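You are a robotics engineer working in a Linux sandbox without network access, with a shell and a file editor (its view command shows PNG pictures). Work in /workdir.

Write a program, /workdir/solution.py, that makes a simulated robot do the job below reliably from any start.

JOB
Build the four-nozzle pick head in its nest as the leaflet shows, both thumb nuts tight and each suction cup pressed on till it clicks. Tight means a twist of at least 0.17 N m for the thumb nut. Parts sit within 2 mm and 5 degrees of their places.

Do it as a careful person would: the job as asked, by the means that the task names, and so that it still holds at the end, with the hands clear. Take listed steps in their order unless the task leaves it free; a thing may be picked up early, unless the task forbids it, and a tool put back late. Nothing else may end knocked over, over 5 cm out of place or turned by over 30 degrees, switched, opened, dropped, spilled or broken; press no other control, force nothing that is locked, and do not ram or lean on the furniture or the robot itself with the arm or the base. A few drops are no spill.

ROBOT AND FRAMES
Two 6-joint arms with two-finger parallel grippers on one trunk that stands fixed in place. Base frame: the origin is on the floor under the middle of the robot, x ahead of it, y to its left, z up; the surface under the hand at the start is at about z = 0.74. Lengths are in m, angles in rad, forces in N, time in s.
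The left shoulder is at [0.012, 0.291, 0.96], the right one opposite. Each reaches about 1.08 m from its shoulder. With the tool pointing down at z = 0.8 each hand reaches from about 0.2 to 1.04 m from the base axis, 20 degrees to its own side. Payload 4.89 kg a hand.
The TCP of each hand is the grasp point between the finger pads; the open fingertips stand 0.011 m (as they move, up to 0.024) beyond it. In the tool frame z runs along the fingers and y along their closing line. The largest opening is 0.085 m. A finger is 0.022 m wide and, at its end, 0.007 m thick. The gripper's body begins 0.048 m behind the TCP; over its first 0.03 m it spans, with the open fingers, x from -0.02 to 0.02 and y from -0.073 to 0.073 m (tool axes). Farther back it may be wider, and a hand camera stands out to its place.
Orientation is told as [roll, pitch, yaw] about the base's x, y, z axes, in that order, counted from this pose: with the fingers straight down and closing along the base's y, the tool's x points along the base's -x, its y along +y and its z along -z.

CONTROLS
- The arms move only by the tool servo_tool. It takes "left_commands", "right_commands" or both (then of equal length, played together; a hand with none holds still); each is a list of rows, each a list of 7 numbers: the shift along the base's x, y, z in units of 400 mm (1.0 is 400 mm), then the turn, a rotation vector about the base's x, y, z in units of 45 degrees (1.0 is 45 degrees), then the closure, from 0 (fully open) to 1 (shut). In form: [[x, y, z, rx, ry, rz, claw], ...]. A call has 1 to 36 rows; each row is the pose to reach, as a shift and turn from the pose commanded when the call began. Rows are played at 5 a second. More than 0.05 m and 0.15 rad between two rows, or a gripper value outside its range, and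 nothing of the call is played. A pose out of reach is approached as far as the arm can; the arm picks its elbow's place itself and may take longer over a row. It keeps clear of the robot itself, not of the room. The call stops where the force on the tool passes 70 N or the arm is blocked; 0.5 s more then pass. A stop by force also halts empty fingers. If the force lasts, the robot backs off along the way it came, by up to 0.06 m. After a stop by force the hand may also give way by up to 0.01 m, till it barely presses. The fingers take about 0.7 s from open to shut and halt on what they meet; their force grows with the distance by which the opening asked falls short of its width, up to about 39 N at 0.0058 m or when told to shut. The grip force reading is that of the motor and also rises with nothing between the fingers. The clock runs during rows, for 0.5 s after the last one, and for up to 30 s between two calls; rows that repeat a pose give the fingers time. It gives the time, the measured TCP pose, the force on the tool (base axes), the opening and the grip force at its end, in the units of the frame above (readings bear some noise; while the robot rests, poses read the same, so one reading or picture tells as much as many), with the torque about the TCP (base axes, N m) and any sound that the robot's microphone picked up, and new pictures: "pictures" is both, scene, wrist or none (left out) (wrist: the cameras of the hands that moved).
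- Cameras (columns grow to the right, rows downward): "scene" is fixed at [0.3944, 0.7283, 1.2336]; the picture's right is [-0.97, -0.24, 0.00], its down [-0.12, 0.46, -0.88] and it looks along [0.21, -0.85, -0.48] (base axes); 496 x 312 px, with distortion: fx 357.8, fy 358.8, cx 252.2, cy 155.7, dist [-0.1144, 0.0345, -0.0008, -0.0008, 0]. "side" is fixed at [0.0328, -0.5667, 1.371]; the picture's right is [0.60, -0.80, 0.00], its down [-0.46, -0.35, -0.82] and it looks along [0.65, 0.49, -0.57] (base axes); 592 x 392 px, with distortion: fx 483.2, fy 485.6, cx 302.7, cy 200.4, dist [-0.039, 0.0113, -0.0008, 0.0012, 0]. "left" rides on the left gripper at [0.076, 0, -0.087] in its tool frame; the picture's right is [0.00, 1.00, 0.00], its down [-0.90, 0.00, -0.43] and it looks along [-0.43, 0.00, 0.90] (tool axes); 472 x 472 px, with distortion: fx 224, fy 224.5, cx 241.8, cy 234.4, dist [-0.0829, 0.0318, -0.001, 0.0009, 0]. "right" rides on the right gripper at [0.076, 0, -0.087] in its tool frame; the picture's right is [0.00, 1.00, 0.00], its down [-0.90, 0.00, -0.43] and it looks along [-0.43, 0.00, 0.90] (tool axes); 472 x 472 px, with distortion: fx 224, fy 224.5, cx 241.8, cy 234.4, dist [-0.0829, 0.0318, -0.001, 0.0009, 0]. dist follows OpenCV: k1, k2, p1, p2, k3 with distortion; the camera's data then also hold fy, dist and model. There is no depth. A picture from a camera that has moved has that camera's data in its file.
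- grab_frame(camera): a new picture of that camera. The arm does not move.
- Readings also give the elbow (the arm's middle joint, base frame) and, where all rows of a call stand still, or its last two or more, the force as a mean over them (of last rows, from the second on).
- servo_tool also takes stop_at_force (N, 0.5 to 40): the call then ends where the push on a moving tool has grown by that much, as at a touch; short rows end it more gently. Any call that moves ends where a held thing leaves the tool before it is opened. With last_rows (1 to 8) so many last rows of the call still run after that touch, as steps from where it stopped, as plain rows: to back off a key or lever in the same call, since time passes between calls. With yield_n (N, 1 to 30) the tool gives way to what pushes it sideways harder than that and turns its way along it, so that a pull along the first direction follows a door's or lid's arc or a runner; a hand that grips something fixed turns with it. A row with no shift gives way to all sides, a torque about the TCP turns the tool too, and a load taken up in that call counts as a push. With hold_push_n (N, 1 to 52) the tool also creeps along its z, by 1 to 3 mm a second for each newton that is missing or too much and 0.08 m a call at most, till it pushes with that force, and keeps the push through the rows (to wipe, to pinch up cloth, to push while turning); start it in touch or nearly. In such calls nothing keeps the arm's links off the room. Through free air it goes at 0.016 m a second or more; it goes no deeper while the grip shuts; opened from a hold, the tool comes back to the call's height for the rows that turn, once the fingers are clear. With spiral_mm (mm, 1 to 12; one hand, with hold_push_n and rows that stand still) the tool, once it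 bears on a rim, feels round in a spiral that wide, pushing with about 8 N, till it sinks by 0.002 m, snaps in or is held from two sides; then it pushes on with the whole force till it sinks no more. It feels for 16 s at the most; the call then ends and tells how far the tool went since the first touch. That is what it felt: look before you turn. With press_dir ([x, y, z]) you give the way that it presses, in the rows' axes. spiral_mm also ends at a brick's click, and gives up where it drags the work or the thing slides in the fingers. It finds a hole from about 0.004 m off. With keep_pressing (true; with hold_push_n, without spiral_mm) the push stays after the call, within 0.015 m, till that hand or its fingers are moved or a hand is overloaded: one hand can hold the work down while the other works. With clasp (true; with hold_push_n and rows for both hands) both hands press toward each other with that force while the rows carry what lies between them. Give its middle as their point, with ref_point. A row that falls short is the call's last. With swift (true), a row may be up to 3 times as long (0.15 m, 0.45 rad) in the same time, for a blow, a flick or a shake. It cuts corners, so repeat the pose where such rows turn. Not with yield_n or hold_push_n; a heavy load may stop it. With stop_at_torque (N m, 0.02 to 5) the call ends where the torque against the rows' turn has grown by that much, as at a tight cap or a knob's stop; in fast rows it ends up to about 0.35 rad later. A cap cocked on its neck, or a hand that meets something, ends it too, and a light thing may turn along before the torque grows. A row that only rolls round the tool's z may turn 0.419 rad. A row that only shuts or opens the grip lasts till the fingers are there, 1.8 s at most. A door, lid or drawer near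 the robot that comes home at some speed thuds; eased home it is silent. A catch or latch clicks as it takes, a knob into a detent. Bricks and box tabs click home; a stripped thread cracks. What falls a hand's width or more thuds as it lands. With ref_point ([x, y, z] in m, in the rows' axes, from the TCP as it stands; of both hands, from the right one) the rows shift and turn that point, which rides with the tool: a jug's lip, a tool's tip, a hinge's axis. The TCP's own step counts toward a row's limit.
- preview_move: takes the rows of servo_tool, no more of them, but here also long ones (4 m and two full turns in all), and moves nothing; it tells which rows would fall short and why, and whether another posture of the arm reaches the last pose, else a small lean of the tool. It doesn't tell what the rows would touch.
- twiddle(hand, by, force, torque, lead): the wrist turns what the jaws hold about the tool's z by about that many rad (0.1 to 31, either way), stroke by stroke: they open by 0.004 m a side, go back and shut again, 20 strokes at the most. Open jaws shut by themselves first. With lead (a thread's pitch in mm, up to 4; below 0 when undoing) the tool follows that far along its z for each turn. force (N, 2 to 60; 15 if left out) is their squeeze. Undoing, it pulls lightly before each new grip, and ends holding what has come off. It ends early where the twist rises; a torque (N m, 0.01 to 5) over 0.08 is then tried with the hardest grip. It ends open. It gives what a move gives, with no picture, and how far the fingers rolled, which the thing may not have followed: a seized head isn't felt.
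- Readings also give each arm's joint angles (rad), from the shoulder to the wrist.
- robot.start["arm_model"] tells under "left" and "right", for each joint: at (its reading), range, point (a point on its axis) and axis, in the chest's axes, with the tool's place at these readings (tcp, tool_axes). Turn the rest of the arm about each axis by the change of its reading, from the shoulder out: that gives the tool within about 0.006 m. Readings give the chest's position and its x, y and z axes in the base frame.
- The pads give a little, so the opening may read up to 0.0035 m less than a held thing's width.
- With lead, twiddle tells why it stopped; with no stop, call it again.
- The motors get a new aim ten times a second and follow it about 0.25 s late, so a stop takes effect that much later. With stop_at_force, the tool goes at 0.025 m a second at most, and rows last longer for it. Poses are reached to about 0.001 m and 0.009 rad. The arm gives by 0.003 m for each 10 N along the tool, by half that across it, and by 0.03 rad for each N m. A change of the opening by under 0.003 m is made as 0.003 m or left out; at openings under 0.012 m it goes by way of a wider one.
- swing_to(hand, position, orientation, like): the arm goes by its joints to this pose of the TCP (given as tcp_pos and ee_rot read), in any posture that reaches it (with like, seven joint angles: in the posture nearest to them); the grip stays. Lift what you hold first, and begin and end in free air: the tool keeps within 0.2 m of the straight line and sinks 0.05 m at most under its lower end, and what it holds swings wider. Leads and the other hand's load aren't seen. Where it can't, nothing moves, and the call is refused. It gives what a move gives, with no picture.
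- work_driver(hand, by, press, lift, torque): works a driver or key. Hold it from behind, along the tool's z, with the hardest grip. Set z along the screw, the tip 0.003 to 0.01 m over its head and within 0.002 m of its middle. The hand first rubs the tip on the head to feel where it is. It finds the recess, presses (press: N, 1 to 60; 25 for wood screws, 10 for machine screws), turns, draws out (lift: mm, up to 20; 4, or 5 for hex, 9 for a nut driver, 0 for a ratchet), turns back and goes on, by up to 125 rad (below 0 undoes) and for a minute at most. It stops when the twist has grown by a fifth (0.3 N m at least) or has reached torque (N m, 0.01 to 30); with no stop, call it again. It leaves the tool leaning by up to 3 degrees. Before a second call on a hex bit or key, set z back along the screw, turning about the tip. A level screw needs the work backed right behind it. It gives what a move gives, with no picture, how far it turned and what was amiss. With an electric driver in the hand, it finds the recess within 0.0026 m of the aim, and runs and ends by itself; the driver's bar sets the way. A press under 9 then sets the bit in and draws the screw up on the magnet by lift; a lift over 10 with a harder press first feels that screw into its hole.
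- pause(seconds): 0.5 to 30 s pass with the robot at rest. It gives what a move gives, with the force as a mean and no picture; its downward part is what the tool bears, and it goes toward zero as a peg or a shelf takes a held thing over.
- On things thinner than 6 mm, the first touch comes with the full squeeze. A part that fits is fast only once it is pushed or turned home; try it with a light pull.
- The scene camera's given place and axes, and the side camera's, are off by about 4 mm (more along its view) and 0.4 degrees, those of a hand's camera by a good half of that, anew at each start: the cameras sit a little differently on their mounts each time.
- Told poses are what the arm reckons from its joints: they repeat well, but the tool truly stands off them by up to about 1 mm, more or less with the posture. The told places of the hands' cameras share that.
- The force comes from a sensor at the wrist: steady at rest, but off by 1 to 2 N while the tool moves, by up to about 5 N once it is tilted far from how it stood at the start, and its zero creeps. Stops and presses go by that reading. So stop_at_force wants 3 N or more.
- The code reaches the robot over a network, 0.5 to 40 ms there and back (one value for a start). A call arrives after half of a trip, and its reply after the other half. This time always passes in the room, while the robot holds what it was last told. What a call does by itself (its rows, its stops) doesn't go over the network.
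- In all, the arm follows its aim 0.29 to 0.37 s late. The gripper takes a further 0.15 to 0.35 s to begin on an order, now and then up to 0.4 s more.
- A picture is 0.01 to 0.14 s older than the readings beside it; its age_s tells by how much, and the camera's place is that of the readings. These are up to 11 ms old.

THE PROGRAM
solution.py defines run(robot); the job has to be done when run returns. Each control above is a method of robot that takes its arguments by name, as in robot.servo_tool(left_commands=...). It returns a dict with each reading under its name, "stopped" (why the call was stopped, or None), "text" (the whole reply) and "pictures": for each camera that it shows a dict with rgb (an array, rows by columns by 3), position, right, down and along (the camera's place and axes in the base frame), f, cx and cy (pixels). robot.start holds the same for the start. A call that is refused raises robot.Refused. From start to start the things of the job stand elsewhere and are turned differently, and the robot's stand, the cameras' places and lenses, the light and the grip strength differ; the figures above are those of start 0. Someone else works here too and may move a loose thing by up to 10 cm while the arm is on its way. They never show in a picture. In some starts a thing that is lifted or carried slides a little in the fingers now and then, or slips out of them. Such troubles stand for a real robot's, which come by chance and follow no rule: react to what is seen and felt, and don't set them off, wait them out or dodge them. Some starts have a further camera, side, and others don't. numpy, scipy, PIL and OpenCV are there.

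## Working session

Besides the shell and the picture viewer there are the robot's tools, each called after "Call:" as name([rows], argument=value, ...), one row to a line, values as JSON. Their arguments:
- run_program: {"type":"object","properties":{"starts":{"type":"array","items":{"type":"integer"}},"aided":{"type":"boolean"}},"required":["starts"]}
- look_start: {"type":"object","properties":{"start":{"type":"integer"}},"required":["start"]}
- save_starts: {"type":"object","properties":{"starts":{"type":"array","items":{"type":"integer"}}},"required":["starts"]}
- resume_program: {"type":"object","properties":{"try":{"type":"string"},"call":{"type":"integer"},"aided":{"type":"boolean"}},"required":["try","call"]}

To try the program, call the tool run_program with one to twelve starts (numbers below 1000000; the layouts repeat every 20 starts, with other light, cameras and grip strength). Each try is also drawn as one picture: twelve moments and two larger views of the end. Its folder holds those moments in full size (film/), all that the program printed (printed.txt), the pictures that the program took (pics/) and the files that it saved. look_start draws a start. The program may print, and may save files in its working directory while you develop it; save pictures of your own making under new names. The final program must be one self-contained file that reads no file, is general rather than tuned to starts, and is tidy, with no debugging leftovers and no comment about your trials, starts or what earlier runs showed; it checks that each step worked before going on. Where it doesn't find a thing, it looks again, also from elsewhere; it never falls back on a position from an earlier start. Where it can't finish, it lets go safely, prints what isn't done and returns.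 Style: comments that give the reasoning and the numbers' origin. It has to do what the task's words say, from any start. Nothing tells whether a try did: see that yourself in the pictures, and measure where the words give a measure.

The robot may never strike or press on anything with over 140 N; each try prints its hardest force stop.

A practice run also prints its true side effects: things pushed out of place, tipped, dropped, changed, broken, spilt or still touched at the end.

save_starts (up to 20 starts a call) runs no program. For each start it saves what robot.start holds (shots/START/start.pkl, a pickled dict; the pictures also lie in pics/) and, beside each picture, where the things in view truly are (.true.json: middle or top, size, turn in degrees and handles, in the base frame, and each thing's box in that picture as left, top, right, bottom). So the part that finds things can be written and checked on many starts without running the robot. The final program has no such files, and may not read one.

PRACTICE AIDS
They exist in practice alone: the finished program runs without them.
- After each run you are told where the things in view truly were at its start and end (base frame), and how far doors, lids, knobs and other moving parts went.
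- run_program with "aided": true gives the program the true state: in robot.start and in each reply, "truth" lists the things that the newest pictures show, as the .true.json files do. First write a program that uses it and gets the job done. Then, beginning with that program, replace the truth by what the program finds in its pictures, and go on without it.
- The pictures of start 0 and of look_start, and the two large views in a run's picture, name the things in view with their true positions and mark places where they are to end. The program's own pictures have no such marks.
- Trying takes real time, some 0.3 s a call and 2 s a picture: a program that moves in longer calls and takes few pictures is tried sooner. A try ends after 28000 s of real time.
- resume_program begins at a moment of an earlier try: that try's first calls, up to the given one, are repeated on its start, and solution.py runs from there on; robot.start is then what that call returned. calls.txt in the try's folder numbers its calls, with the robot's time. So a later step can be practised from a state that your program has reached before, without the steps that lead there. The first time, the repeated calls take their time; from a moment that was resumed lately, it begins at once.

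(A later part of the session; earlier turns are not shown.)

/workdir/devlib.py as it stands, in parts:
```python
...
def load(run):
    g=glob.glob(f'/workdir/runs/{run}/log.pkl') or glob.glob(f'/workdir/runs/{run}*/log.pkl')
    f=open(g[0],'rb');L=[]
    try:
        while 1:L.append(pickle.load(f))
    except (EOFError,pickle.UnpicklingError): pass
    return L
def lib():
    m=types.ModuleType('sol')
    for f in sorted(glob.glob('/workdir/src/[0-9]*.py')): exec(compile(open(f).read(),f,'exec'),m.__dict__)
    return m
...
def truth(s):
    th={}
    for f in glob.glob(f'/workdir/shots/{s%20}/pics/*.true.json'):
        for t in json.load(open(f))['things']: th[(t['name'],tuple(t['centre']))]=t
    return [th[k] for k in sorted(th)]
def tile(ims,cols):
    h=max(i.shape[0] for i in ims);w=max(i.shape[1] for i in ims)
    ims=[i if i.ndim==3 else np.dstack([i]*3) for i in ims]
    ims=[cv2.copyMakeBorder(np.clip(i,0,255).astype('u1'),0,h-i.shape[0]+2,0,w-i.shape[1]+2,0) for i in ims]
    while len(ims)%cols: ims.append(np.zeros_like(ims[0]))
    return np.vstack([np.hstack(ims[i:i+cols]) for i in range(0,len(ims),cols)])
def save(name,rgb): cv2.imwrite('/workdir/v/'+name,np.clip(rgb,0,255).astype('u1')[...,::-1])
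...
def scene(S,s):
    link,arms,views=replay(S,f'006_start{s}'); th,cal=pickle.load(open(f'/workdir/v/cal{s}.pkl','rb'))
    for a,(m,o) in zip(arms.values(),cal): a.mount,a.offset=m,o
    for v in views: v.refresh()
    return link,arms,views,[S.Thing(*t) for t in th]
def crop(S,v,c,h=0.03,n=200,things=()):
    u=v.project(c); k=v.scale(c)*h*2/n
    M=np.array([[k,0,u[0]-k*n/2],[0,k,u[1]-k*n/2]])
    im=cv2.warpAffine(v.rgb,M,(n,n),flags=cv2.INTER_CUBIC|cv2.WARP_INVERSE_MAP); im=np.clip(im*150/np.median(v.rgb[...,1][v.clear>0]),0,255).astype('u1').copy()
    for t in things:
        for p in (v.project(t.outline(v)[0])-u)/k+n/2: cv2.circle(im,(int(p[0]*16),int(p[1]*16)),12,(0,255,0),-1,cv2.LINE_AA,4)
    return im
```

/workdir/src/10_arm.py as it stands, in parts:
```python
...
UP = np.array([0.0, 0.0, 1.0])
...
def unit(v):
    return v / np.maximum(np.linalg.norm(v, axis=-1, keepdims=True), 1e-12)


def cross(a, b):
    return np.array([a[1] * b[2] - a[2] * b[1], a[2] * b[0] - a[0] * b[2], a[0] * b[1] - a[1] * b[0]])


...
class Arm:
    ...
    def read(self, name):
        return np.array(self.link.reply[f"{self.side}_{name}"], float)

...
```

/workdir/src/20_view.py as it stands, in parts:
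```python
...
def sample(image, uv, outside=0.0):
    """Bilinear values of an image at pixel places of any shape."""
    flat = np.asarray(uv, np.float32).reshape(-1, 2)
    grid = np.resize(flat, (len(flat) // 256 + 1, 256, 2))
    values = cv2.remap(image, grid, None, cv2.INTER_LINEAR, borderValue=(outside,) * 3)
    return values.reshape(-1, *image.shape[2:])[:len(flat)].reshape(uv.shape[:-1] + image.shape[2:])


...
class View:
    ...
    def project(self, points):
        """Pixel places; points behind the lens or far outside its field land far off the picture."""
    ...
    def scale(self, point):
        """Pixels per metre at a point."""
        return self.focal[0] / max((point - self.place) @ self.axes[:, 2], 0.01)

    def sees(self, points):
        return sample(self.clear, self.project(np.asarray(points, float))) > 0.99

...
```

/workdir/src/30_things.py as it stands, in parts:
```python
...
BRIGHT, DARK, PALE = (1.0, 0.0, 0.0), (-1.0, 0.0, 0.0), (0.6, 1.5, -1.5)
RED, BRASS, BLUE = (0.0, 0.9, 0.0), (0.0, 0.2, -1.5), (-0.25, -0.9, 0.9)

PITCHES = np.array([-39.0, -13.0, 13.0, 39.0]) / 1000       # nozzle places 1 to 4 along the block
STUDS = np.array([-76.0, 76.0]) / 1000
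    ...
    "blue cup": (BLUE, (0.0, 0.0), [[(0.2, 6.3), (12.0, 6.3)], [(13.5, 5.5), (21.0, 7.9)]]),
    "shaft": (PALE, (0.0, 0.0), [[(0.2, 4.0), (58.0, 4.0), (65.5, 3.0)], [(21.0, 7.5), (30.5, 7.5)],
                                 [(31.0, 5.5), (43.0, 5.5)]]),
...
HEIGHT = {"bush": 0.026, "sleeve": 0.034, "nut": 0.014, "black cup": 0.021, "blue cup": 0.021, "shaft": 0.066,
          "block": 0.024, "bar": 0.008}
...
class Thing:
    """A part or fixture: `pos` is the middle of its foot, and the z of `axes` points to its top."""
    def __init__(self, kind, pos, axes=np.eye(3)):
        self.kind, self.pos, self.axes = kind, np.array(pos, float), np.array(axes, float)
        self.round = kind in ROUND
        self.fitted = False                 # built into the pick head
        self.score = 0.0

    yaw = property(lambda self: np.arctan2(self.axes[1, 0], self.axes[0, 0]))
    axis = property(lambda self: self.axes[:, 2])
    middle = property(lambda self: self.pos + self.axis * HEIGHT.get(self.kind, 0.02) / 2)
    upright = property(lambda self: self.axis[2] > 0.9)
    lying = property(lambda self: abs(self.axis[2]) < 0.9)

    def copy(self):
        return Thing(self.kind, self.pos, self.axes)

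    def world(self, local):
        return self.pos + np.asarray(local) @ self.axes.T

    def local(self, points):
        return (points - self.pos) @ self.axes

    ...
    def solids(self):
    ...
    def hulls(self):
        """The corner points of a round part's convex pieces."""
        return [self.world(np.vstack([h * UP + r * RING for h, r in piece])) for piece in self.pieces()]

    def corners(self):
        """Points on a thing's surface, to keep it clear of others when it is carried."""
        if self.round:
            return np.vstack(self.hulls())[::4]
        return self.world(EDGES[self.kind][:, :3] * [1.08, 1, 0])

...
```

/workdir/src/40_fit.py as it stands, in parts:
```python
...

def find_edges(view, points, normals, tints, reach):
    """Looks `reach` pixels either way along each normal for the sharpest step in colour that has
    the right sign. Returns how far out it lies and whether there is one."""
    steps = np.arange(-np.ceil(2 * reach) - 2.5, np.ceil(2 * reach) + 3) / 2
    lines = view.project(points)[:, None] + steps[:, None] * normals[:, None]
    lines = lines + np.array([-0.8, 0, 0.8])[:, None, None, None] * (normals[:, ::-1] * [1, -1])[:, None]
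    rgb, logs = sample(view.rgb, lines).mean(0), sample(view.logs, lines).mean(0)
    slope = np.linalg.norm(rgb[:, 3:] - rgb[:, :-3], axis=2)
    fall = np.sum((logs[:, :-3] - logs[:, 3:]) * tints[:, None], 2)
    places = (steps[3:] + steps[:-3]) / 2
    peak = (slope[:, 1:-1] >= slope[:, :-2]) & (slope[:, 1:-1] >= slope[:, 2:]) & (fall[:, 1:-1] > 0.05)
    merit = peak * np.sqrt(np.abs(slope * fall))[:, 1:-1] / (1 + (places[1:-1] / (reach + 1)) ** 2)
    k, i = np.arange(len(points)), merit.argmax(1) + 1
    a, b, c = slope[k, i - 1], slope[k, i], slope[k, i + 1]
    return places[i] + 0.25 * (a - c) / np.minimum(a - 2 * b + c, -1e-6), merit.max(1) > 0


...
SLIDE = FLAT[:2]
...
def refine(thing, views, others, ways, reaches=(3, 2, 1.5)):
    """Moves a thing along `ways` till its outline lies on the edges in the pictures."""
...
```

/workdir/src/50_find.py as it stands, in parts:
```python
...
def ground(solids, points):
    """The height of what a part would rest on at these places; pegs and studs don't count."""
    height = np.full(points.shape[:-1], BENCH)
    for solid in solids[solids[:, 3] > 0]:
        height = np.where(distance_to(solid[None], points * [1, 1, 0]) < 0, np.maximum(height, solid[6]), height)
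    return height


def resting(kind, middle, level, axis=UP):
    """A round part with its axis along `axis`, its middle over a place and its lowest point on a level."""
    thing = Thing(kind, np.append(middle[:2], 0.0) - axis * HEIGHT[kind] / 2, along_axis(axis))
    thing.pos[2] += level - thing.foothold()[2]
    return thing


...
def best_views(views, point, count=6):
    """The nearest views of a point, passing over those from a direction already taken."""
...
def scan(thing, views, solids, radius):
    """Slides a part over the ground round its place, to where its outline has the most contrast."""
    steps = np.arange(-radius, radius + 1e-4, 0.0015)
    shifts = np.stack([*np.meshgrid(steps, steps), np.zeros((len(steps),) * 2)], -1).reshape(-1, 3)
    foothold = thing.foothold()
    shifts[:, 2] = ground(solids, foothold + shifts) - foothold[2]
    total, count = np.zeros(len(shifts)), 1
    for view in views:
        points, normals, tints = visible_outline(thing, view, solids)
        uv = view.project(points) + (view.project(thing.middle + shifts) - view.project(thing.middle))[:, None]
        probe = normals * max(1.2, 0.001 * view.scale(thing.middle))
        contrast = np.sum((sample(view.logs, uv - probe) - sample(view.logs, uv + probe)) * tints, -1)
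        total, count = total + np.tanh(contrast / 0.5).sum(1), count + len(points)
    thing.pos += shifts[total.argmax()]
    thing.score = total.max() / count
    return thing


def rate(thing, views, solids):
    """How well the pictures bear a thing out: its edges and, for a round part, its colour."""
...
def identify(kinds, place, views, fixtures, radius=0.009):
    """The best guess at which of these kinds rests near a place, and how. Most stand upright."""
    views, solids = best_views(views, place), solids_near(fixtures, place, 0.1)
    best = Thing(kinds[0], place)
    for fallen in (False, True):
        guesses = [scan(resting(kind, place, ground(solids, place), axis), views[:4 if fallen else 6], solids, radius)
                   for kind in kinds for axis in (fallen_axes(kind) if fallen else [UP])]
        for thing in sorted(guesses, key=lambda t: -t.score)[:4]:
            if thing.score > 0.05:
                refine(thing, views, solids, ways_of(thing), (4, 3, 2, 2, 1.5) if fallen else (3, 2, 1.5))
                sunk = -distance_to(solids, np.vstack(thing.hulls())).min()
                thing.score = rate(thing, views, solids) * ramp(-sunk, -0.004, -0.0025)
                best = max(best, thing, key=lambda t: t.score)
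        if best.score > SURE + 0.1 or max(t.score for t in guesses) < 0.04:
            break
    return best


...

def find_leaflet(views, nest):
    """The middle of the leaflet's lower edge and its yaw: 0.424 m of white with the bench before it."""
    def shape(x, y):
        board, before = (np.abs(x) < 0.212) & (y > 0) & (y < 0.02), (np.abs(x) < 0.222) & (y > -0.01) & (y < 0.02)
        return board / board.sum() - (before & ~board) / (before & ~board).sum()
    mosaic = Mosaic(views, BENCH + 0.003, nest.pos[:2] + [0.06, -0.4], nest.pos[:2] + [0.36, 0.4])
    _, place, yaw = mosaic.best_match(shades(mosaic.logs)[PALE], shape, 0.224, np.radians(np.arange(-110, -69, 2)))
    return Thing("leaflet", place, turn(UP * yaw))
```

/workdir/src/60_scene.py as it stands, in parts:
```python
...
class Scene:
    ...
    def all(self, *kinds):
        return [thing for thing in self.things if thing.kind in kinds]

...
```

View /workdir/start0/pics/000_side.png

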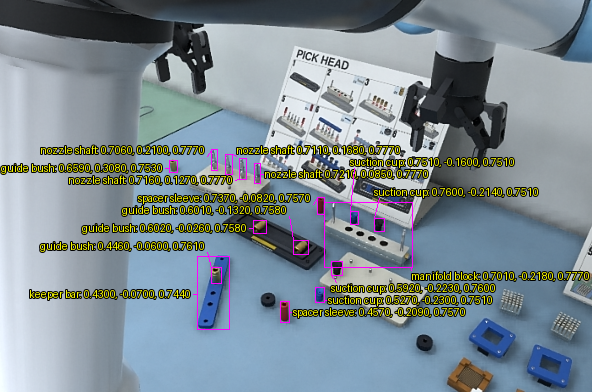

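```bash
cd /workdir; cat runs/011_start9/printed.txt | cut -c1-420; echo; cat runs/012_start9/printed.txt | cut -c1-260; python3 - <<'EOF'
from devlib import *
import collections
c=collections.Counter()
for s in range(20):
    for t in truth(s): c[(t['name'],t.get('tilt'))]+=1
print(sorted(c.items(),key=str))
EOF
```

```text
-- bar left seen [ 0.03 -0.49  0.  ] rate 0.97
grip   #214 [ 0.5  0.4 -0.2] F [-0.2  0.2  0.4] gap 26.0 
held [ 0.7297  0.1792 84.    ] 0.002944491828950735
in     #218 [-0.3 -0.6  0.4] F [-0.6 -0.4  0.6] gap 26.0 stopped in row 1 (left hand): touch
bar [ 0.5117  0.274  58.2831] -0.001826448660462665
state 222
-- nut right seen [0. 0. 0.] rate 0.00
grip   #228 [ 0.4 -0.2  0.4] F [0.6 0.3 0.9] gap 0.0 
on     #233 [ 0.1  0.3 -3.7] F [0.4 0.  2. ] gap 0.0 stopped in row 1 (right hand): touch
347.7 [ 0.001  0.004 -1.565] [0.   0.03 0.02] [ 0.1  0.3 -3.7] 0.0 fingers rolled: 0.0 / strokes: 0 / stopped: the jaws are shut, and hold nothing
foot [-76.   -0.   63.5]
state 236
-- nut right seen [0.28 0.09 0.  ] rate 0.92
grip   #241 [-0.1 -0.3 -0.1] F [-0.1  0.1  1.1] gap 24.9 
on     #246 [ 0.2  0.1 -1.6] F [-0.8  0.   1.4] gap 24.9 stopped in row 1 (right hand): touch
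427.0 [-0.014 -0.007 -2.276] [-0.06  0.    0.01] [-0.5 -0.1 -2.2] 0.0376 fingers rolled: 16.406 / strokes: 6
488.7 [ 0.005 -0.01  -2.283] [-0.11  0.02  0.02] [-0.9 -0.8 -2.8] 0.0376 fingers rolled: 15.708 / strokes: 6
534.5 [-0.005  0.006 -0.23 ] [-0.01 -0.03  0.01] [-0.8 -0.2 -2.8] 0.0376 fingers rolled: 5.445 / strokes: 5 / stopped: the twist at the wrist rose to the torque asked for
foot [76.   0.  66.3]
state 251

-- black cup right seen [0.19 0.21 0.  ] rate 0.96
grip   #256 [ 0.  -0.   0.2] F [-0.5  0.1  1.8] gap 16.5 
on     #261 [-0.1 -0.3  0.2] F [0.2 0.1 1.4] gap 19.6 stopped in row 1 (right hand): touch
push8  #262 [ 0.3 -0.  -2.4] F [-0.4 -0.7  7. ] gap 19.6 
push14 #263 [ 0.5 -0.1 -9. ] F [-1.  -0.4  8.6] gap 19.6 heard: snap
push22 #264 [ 0.8  0.3 -9.8] F [-0.5 -1.9 20.5] gap 19.6 
pull   #266 [ 0.9  0.2 -9.7] F [-0.6  0.  14.7] gap 19.6 
foot [-39.   -0.   71.8]
-- blue cup left seen [0.29 0.06 0.  ] rate 0.95
grip   #276 [-0.6 -0.  -0.7] F [-1.3 -0.3  0.1] gap 14.7 
on     #281 [ 0.3 -0.3 -1.8] F [-2.  -0.3  0.9] gap 15.6 stopped in row 1 (left hand): touch
step   #282 [ 0.4 -0.5 -2.2] F [-1.9  0.2  2.3] gap 15.6 
step   #283 [-0.  -0.2 -3. ] F [-0.5 -0.5  6.5] gap 15.6 
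step   #284 [ 0.4 -0.6 -4.1] F [-1.8 -0.2  8.4] gap 15.6 
step   #285 [ 0.3 -0.4 -4.8] F [-1.5  0.2 10.8] gap 15.6 
pull   #287 [-0.1 -0.1 -4.7] F [-1.4  0.2  1.9] gap 15.6 
foot [-13.   -0.   70.4]
-- black cup right seen [0.01 0.01 0.  ] rate 0.96
grip   #296 [ 0.4 -0.2  0.6] F [0.  0.4 1.7] gap 16.5 
on     #301 [ 0.7 -0.4  0.9] F [ 0.3 -0.2  1.5] gap 19.1 stopped in row 1 (right hand): touch
push8  #302 [ 1.  -0.3 -2.1] F [-0.5 -0.5  7.4] gap 19.1 
push14 #303 [ 1.  -0.5 -8.8] F [-0.3 -1.1  9.3] gap 19.1 heard: snap
push22 #304 [ 1.2 -0.2 -9.1] F [-1.6 -4.1 20.4] gap 19.1 
pull   #306 [ 1.2 -0.2 -9. ] F [ 0.2 -2.6 12.5] gap 19.1 
foot [13.   0.  70.8]
-- blue cup left seen [0.13 0.06 0.  ] rate 0.95
grip   #316 [ 0.4  0.4 -0.9] F [-0.8  0.6  0.1] gap 14.7 
on     #321 [ 1.1  0.  -1.1] F [-1.2 -0.2  0.1] gap 15.6 stopped in row 1 (left hand): touch
step   #322 [ 1.1 -0.2 -2. ] F [-1.6 -0.1  1.3] gap 15.6 
step   #323 [ 1.2 -0.3 -2.8] F [-2.5  1.1  3.6] gap 15.6 
step   #324 [ 1.2 -0.2 -3.4] F [-2.9  1.2  6.5] gap 15.6 
step   #325 [ 1.6 -0.4 -4.4] F [-3.3  0.4  7.3] gap 15.6 
pull   #327 [ 1.2  0.1 -4.4] F [-1.5 -0.7  1.6] gap 15.6 
foot [39.   0.  70.6]
state 330
[(('guide bush', 0), 70), (('guide bush', 90), 10), (('keeper bar', 0), 20), (('manifold block', 0), 20), (('nozzle shaft', 0), 80), (('spacer sleeve', 0), 38), (('spacer sleeve', 90), 2), (('suction cup', 0), 76), (('suction cup', 81), 1), (('suction cup', 87), 3)]
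```

```bash
cd /workdir; ls runs/011_start9 runs/011_start9/film; tail -5 runs/011_start9/calls.txt | cut -c1-300; cat runs/009_start9/printed.txt | cut -c1-200 | head -60
```

```text
runs/011_start9:
calls.txt
film
film.png
log.pkl
pics
printed.txt
solution.py
state_222.pkl
state_236.pkl
state_251.pkl

runs/011_start9/film:
00_310s.png
01_327s.png
02_327s.png
03_344s.png
04_363s.png
05_363s.png
06_427s.png
07_427s.png
08_489s.png
09_534s.png
10_534s.png
11_535s.png
247 427.0 s twiddle
248 488.7 s twiddle
249 534.5 s twiddle
250 535.3 s servo_tool
251 535.3 s grab_frame
-- bush left seen [ 0.17 -0.32  0.  ] rate 0.85
grip   #69 [-0.4  0.5 -0.2] F [-0.8  0.5  1.1] gap 15.6 
in     #74 [  0.1  -0.1 -14.1] F [-0.3 -0.6  1. ] gap 15.6 stopped in row 1 (left hand): touch
more   #75 [  0.2  -0.1 -14.1] F [-0.7 -0.5  0.9] gap 15.6 stopped in row 1 (left hand): touch
foot [-39.   -0.   10.7]
-- bush left seen [0.27 0.11 0.  ] rate 0.87
grip   #84 [-0.4 -0.1  0.6] F [-0.6 -0.7  0. ] gap 15.6 
in     #89 [  0.6   0.  -13.5] F [-1.   0.   0.4] gap 15.6 stopped in row 1 (left hand): touch
more   #90 [  0.6  -0.1 -13.5] F [-1.2  0.   1.3] gap 15.6 stopped in row 1 (left hand): touch
foot [-13.   -0.    9.9]
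-- bush left seen [ 0.64 -0.03  0.  ] rate 0.84
grip   #98 [ 0.1 -0.1  0. ] F [ 0.3 -0.1 -0.2] gap 15.6 
in     #103 [ 0.9  0.4 -1.2] F [-1.2 -0.2 -0.9] gap 15.6 stopped in row 1 (left hand): touch
spiral #104 [ -1.   -1.6 -14.2] F [ 0.  -1.8  0.7] gap 15.6 stopped in row 2 (left hand): it sank and bears again, or is held from two sides; the commanded pose is now the measured one
more   #105 [ -0.8  -1.6 -14.4] F [-2.4  0.3 11. ] gap 15.6 
foot [13.   0.  10.4]
-- bush left seen [ 0.12 -0.2   0.  ] rate 0.65
grip   #113 [ 0.2 -0.1  0.7] F [ 0.5 -0.5  1.3] gap 15.6 
in     #118 [2.3 0.  2.5] F [0.4 0.7 0.8] gap 15.6 stopped in row 1 (left hand): touch
spiral #119 [  0.5  -0.4 -11.7] F [-0.4  0.   0.8] gap 15.6 stopped in row 2 (left hand): it sank and bears again, or is held from two sides; the commanded pose is now the measured one
more   #120 [  0.5  -0.5 -11.7] F [-0.2  0.3  1.1] gap 15.6 stopped in row 1 (left hand): touch
foot [39.   0.  10.2]
state 123
-- shaft left seen [0. 0. 0.] rate 0.18
grip   #128 [ 0.3 -0.5 -0.2] F [ 0.3 -0.5 -0.4] gap 7.9 
in     #133 [  0.    0.1 -23.2] F [-0.3  0.2  0.6] gap 7.9 stopped in row 1 (left hand): touch
-- shaft left seen [0. 0. 0.] rate 0.14
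grip   #142 [-0.1  0.2 -0. ] F [-0.6  0.1  0.4] gap 7.9 
in     #147 [  1.3  -0.6 -21.9] F [-0.7 -0.1  0.7] gap 7.9 stopped in row 1 (left hand): touch
-- shaft left seen [0. 0. 0.] rate 0.18
grip   #156 [ 0.2 -0.   0.1] F [0.2 0.3 0.4] gap 7.9 
in     #161 [  0.7   0.1 -22.5] F [-0.6 -0.7  0.5] gap 7.7 stopped in row 1 (left hand): touch
-- shaft left seen [0. 0. 0.] rate 0.19
grip   #170 [-0.1  0.2 -0. ] F [ 0.   0.2 -0.1] gap 7.9 
in     #175 [  1.3   0.1 -22.3] F [-2.  -0.1  0. ] gap 7.9 stopped in row 1 (left hand): touch
-- sleeve right seen [0.22 0.03 0.  ] rate 0.92
grip   #185 [-0.6 -0.   0.4] F [0.4 0.3 1. ] gap 13.6 
in     #190 [ -0.4   0.4 -49.9] F [ 0.3 -0.1  1.5] gap 13.6 stopped in row 2 (right hand): touch
-- sleeve left seen [ 0.34 -0.21  0.  ] rate 0.92
grip   #201 [0.6 0.3 0.4] F [-0.2  0.   0. ] gap 14.1 
in     #206 [  0.5  -0.2 -49.8] F [-0.7  0.3 -0.5] gap 14.1 stopped in row 2 (left hand): touch
state 209
```

```bash
cd /workdir; ls runs/009_start9/pics | head -50; python3 - <<'EOF'
from devlib import *
S=lib()
L=load('009_start9')
ims=[]
for i,(n,kw,o) in enumerate(L):
    if n=='grab_frame':
        ims.append((i+64,o['pictures'][kw['camera']]['rgb']))
print([i for i,_ in ims])
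sel=[im for i,im in ims if 124<=i<=150]
save('a.png',tile([cv2.resize(im[::-1,::-1][90:400,110:360],None,fx=1.8,fy=1.8,interpolation=cv2.INTER_CUBIC) for im in sel[:6]],3))
EOF
```

```text
078_left.json
078_left.png
082_left.json
082_left.png
085_left.json
085_left.png
089_left.json
089_left.png
095_left.json
095_left.png
100_left.json
100_left.png
103_left.json
103_left.png
107_left.json
107_left.png
113_left.json
113_left.png
116_left.json
116_left.png
120_left.json
120_left.png
123_left.json
123_left.png
130_left.json
130_left.png
134_left.json
134_left.png
137_left.json
137_left.png
140_left.json
140_left.png
147_left.json
147_left.png
151_left.json
151_left.png
154_left.json
154_left.png
158_left.json
158_left.png
162_left.json
162_left.png
167_left.json
167_left.png
170_left.json
170_left.png
173_left.json
173_left.png
178_left.json
178_left.png
[67, 70, 73, 78, 82, 85, 88, 93, 96, 99, 102, 108, 111, 114, 117, 123, 126, 129, 132, 136, 140, 143, 146, 150, 154, 157, 160, 164, 168, 171, 174, 178, 183, 186, 189, 193, 199, 202, 205, 209]
```

View /workdir/v/a.png

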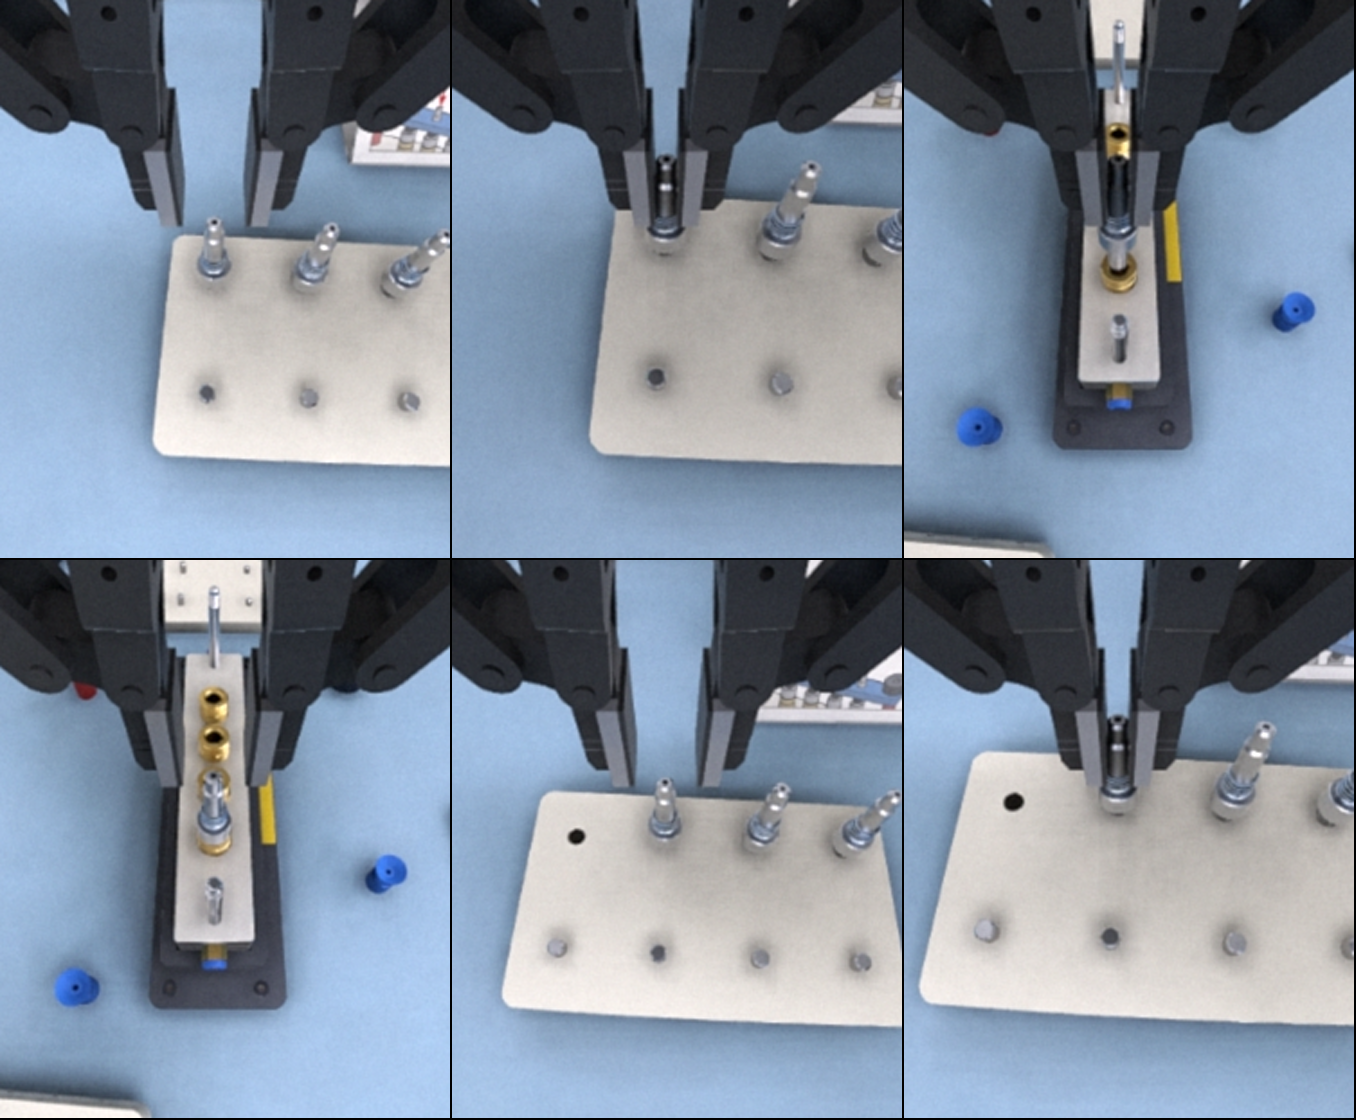

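```bash
cd /workdir; rm -f src/base0.py; cp -r src src_v1
python3 - <<'EOF'
import re
def sub(f,a,b,n=1):
    s=open(f).read(); assert s.count(a)>=1,(f,a); open(f,'w').write(s.replace(a,b) if n==0 else s.replace(a,b,n))
f='src/30_things.py'
sub(f,'''RED, BRASS, BLUE = (0.0, 0.9, 0.0), (0.0, 0.2, -1.5), (-0.25, -0.9, 0.9)
''','''RED, BRASS, BLUE = (0.0, 0.9, 0.0), (0.0, 0.2, -1.5), (-0.25, -0.9, 0.9)
STEEL = (0.0, 0.0, 0.0)     # mirrors its surroundings, so a step of either sign counts
''')
sub(f,'"shaft": (PALE,','"shaft": (STEEL,')
sub(f,'''    upright = property(lambda self: self.axis[2] > 0.9)
    lying = property(lambda self: abs(self.axis[2]) < 0.9)
''','''    upright = property(lambda self: self.axis[2] > 0.96)
    lying = property(lambda self: abs(self.axis[2]) < 0.96)
''')
sub(f,'''        self.score = 0.0

''','''        self.score = 0.0                    # how well the pictures bore it out
        self.views = []                     # close views of it where it now is

''')
sub(f,'''    def world(self, local):''','''    def flipped(self):
        return Thing(self.kind, self.world(UP * HEIGHT[self.kind]), self.axes * [1, -1, -1])

    def world(self, local):''')
sub(f,'''        if self.round:
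            return np.vstack(self.hulls())[::4]''','''        if self.round:
            return np.vstack(self.hulls())[::4]''')
f='src/40_fit.py'
sub(f,'''def find_edges(''','''def contrast(step, tints):
    """How much a step in the colour logs looks like going from the thing to its surroundings."""
    return np.where(tints.any(-1), np.sum(step * tints, -1), np.linalg.norm(step * [0.7, 1.5, 1.5], axis=-1))


def find_edges(''')
sub(f,"fall = np.sum((logs[:, :-3] - logs[:, 3:]) * tints[:, None], 2)","fall = contrast(logs[:, :-3] - logs[:, 3:], tints[:, None])")
f='src/50_find.py'
sub(f,'''        contrast = np.sum((sample(view.logs, uv - probe) - sample(view.logs, uv + probe)) * tints, -1)
        total, count = total + np.tanh(contrast / 0.5).sum(1), count + len(points)''','''        fall = contrast(sample(view.logs, uv - probe) - sample(view.logs, uv + probe), tints)
        total, count = total + np.tanh(fall / 0.5).sum(1), count + len(points)''')
sub(f,'''                sunk = -distance_to''','''                if fallen and not thing.lying:
                    thing = resting(thing.kind, thing.middle, ground(solids, thing.middle), UP * np.sign(thing.axis[2]))
                    refine(thing, views, solids, SLIDE)
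                sunk = -distance_to''')
sub(f,'''def find_leaflet(''','''def groove_on_top(bush, views):
    """Whether the end taken as a bush's top is the one with the groove, a dark line 20.7 mm up."""
    around, along = np.linspace(-0.9, 0.9, 9)[:, None, None], np.arange(-2.4, 2.5, 0.4)[:, None] / 1000
    dips = np.zeros(2)
    for view in views:
        front = unit(bush.local(view.place) * [1, 1, 0])
        wall = 0.008 * (np.cos(around) * front + np.sin(around) * cross(UP, front))
        for end, height in enumerate((0.0207, HEIGHT["bush"] - 0.0207)):
            points = bush.world(wall + UP * (height + along))
            light = sample(view.logs[..., 0], view.project(points)).mean(0)
            dips[end] += view.sees(points).all() * (min(light[:5].max(), light[-5:].max()) - light[3:-3].min())
    groove_on_top.dips = dips
    return dips[0] >= dips[1]


def find_leaflet(''')
EOF
cat > t7.py <<'EOF'
from devlib import *
S=lib(); ims=[]
for s in (0,1,3,4,6,8,14,15):
    link,arms,views,known=scene(S,s); known.pop()
    for k in pickle.load(open(f'v/parts{s}.pkl','rb')):
        t=S.Thing(*k)
        if t.kind=='bush' and t.lying:
            vs=S.best_views(views,t.middle); r=S.groove_on_top(t,vs); print(s,r,S.groove_on_top.dips)
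            u=t if r else t.flipped()
            im=crop(S,vs[0],t.middle,0.025,200); k_=vs[0].scale(t.middle)*0.05/200
            p=(vs[0].project(u.world([0,0,0.034]))-vs[0].project(t.middle))/k_+100; cv2.circle(im,(int(p[0]),int(p[1])),5,(255,0,0),-1); ims.append(im)
    rack=[k for k in known if k.kind=='shaft rack'][0]; o=[]
    for h in S.RACK_HOLES:
        t=S.Thing('shaft',rack.world(h)); vs=S.best_views(views,t.middle); o.append(S.rate(t,vs,rack.solids()))
        t=S.Thing('shaft',rack.world(h*[1,-1,1])); o.append(S.rate(t,vs,rack.solids()))
    print('   shafts',np.round(o[::2],2),'other row',np.round(o[1::2],2))
save('a.png',tile(ims,5))
EOF
python3 t7.py
```

```text
0 True [0.3388 0.0385]
0 True [0.2341 0.0266]
   shafts [0.73 0.68 0.66 0.7 ] other row [0.04 0.03 0.04 0.05]
1 False [0.0228 0.0957]
1 True [0.2712 0.0246]
   shafts [0.72 0.7  0.64 0.63] other row [0.05 0.03 0.03 0.06]
3 False [0.0116 0.1906]
   shafts [0.65 0.67 0.6  0.59] other row [0.03 0.02 0.05 0.05]
4 False [0.0197 0.2411]
   shafts [0.68 0.71 0.69 0.68] other row [0.05 0.05 0.03 0.07]
6 False [0.0143 0.2561]
   shafts [0.79 0.77 0.72 0.69] other row [0.03 0.01 0.01 0.03]
8 True [0.2665 0.0131]
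   shafts [0.79 0.73 0.75 0.71] other row [0.06 0.03 0.02 0.03]
14 True [0.4569 0.0136]
   shafts [0.7  0.68 0.67 0.71] other row [0.06 0.02 0.03 0.07]
15 False [0.0212 0.5455]
   shafts [0.71 0.73 0.7  0.76] other row [0.06 0.03 0.03 0.04]
```

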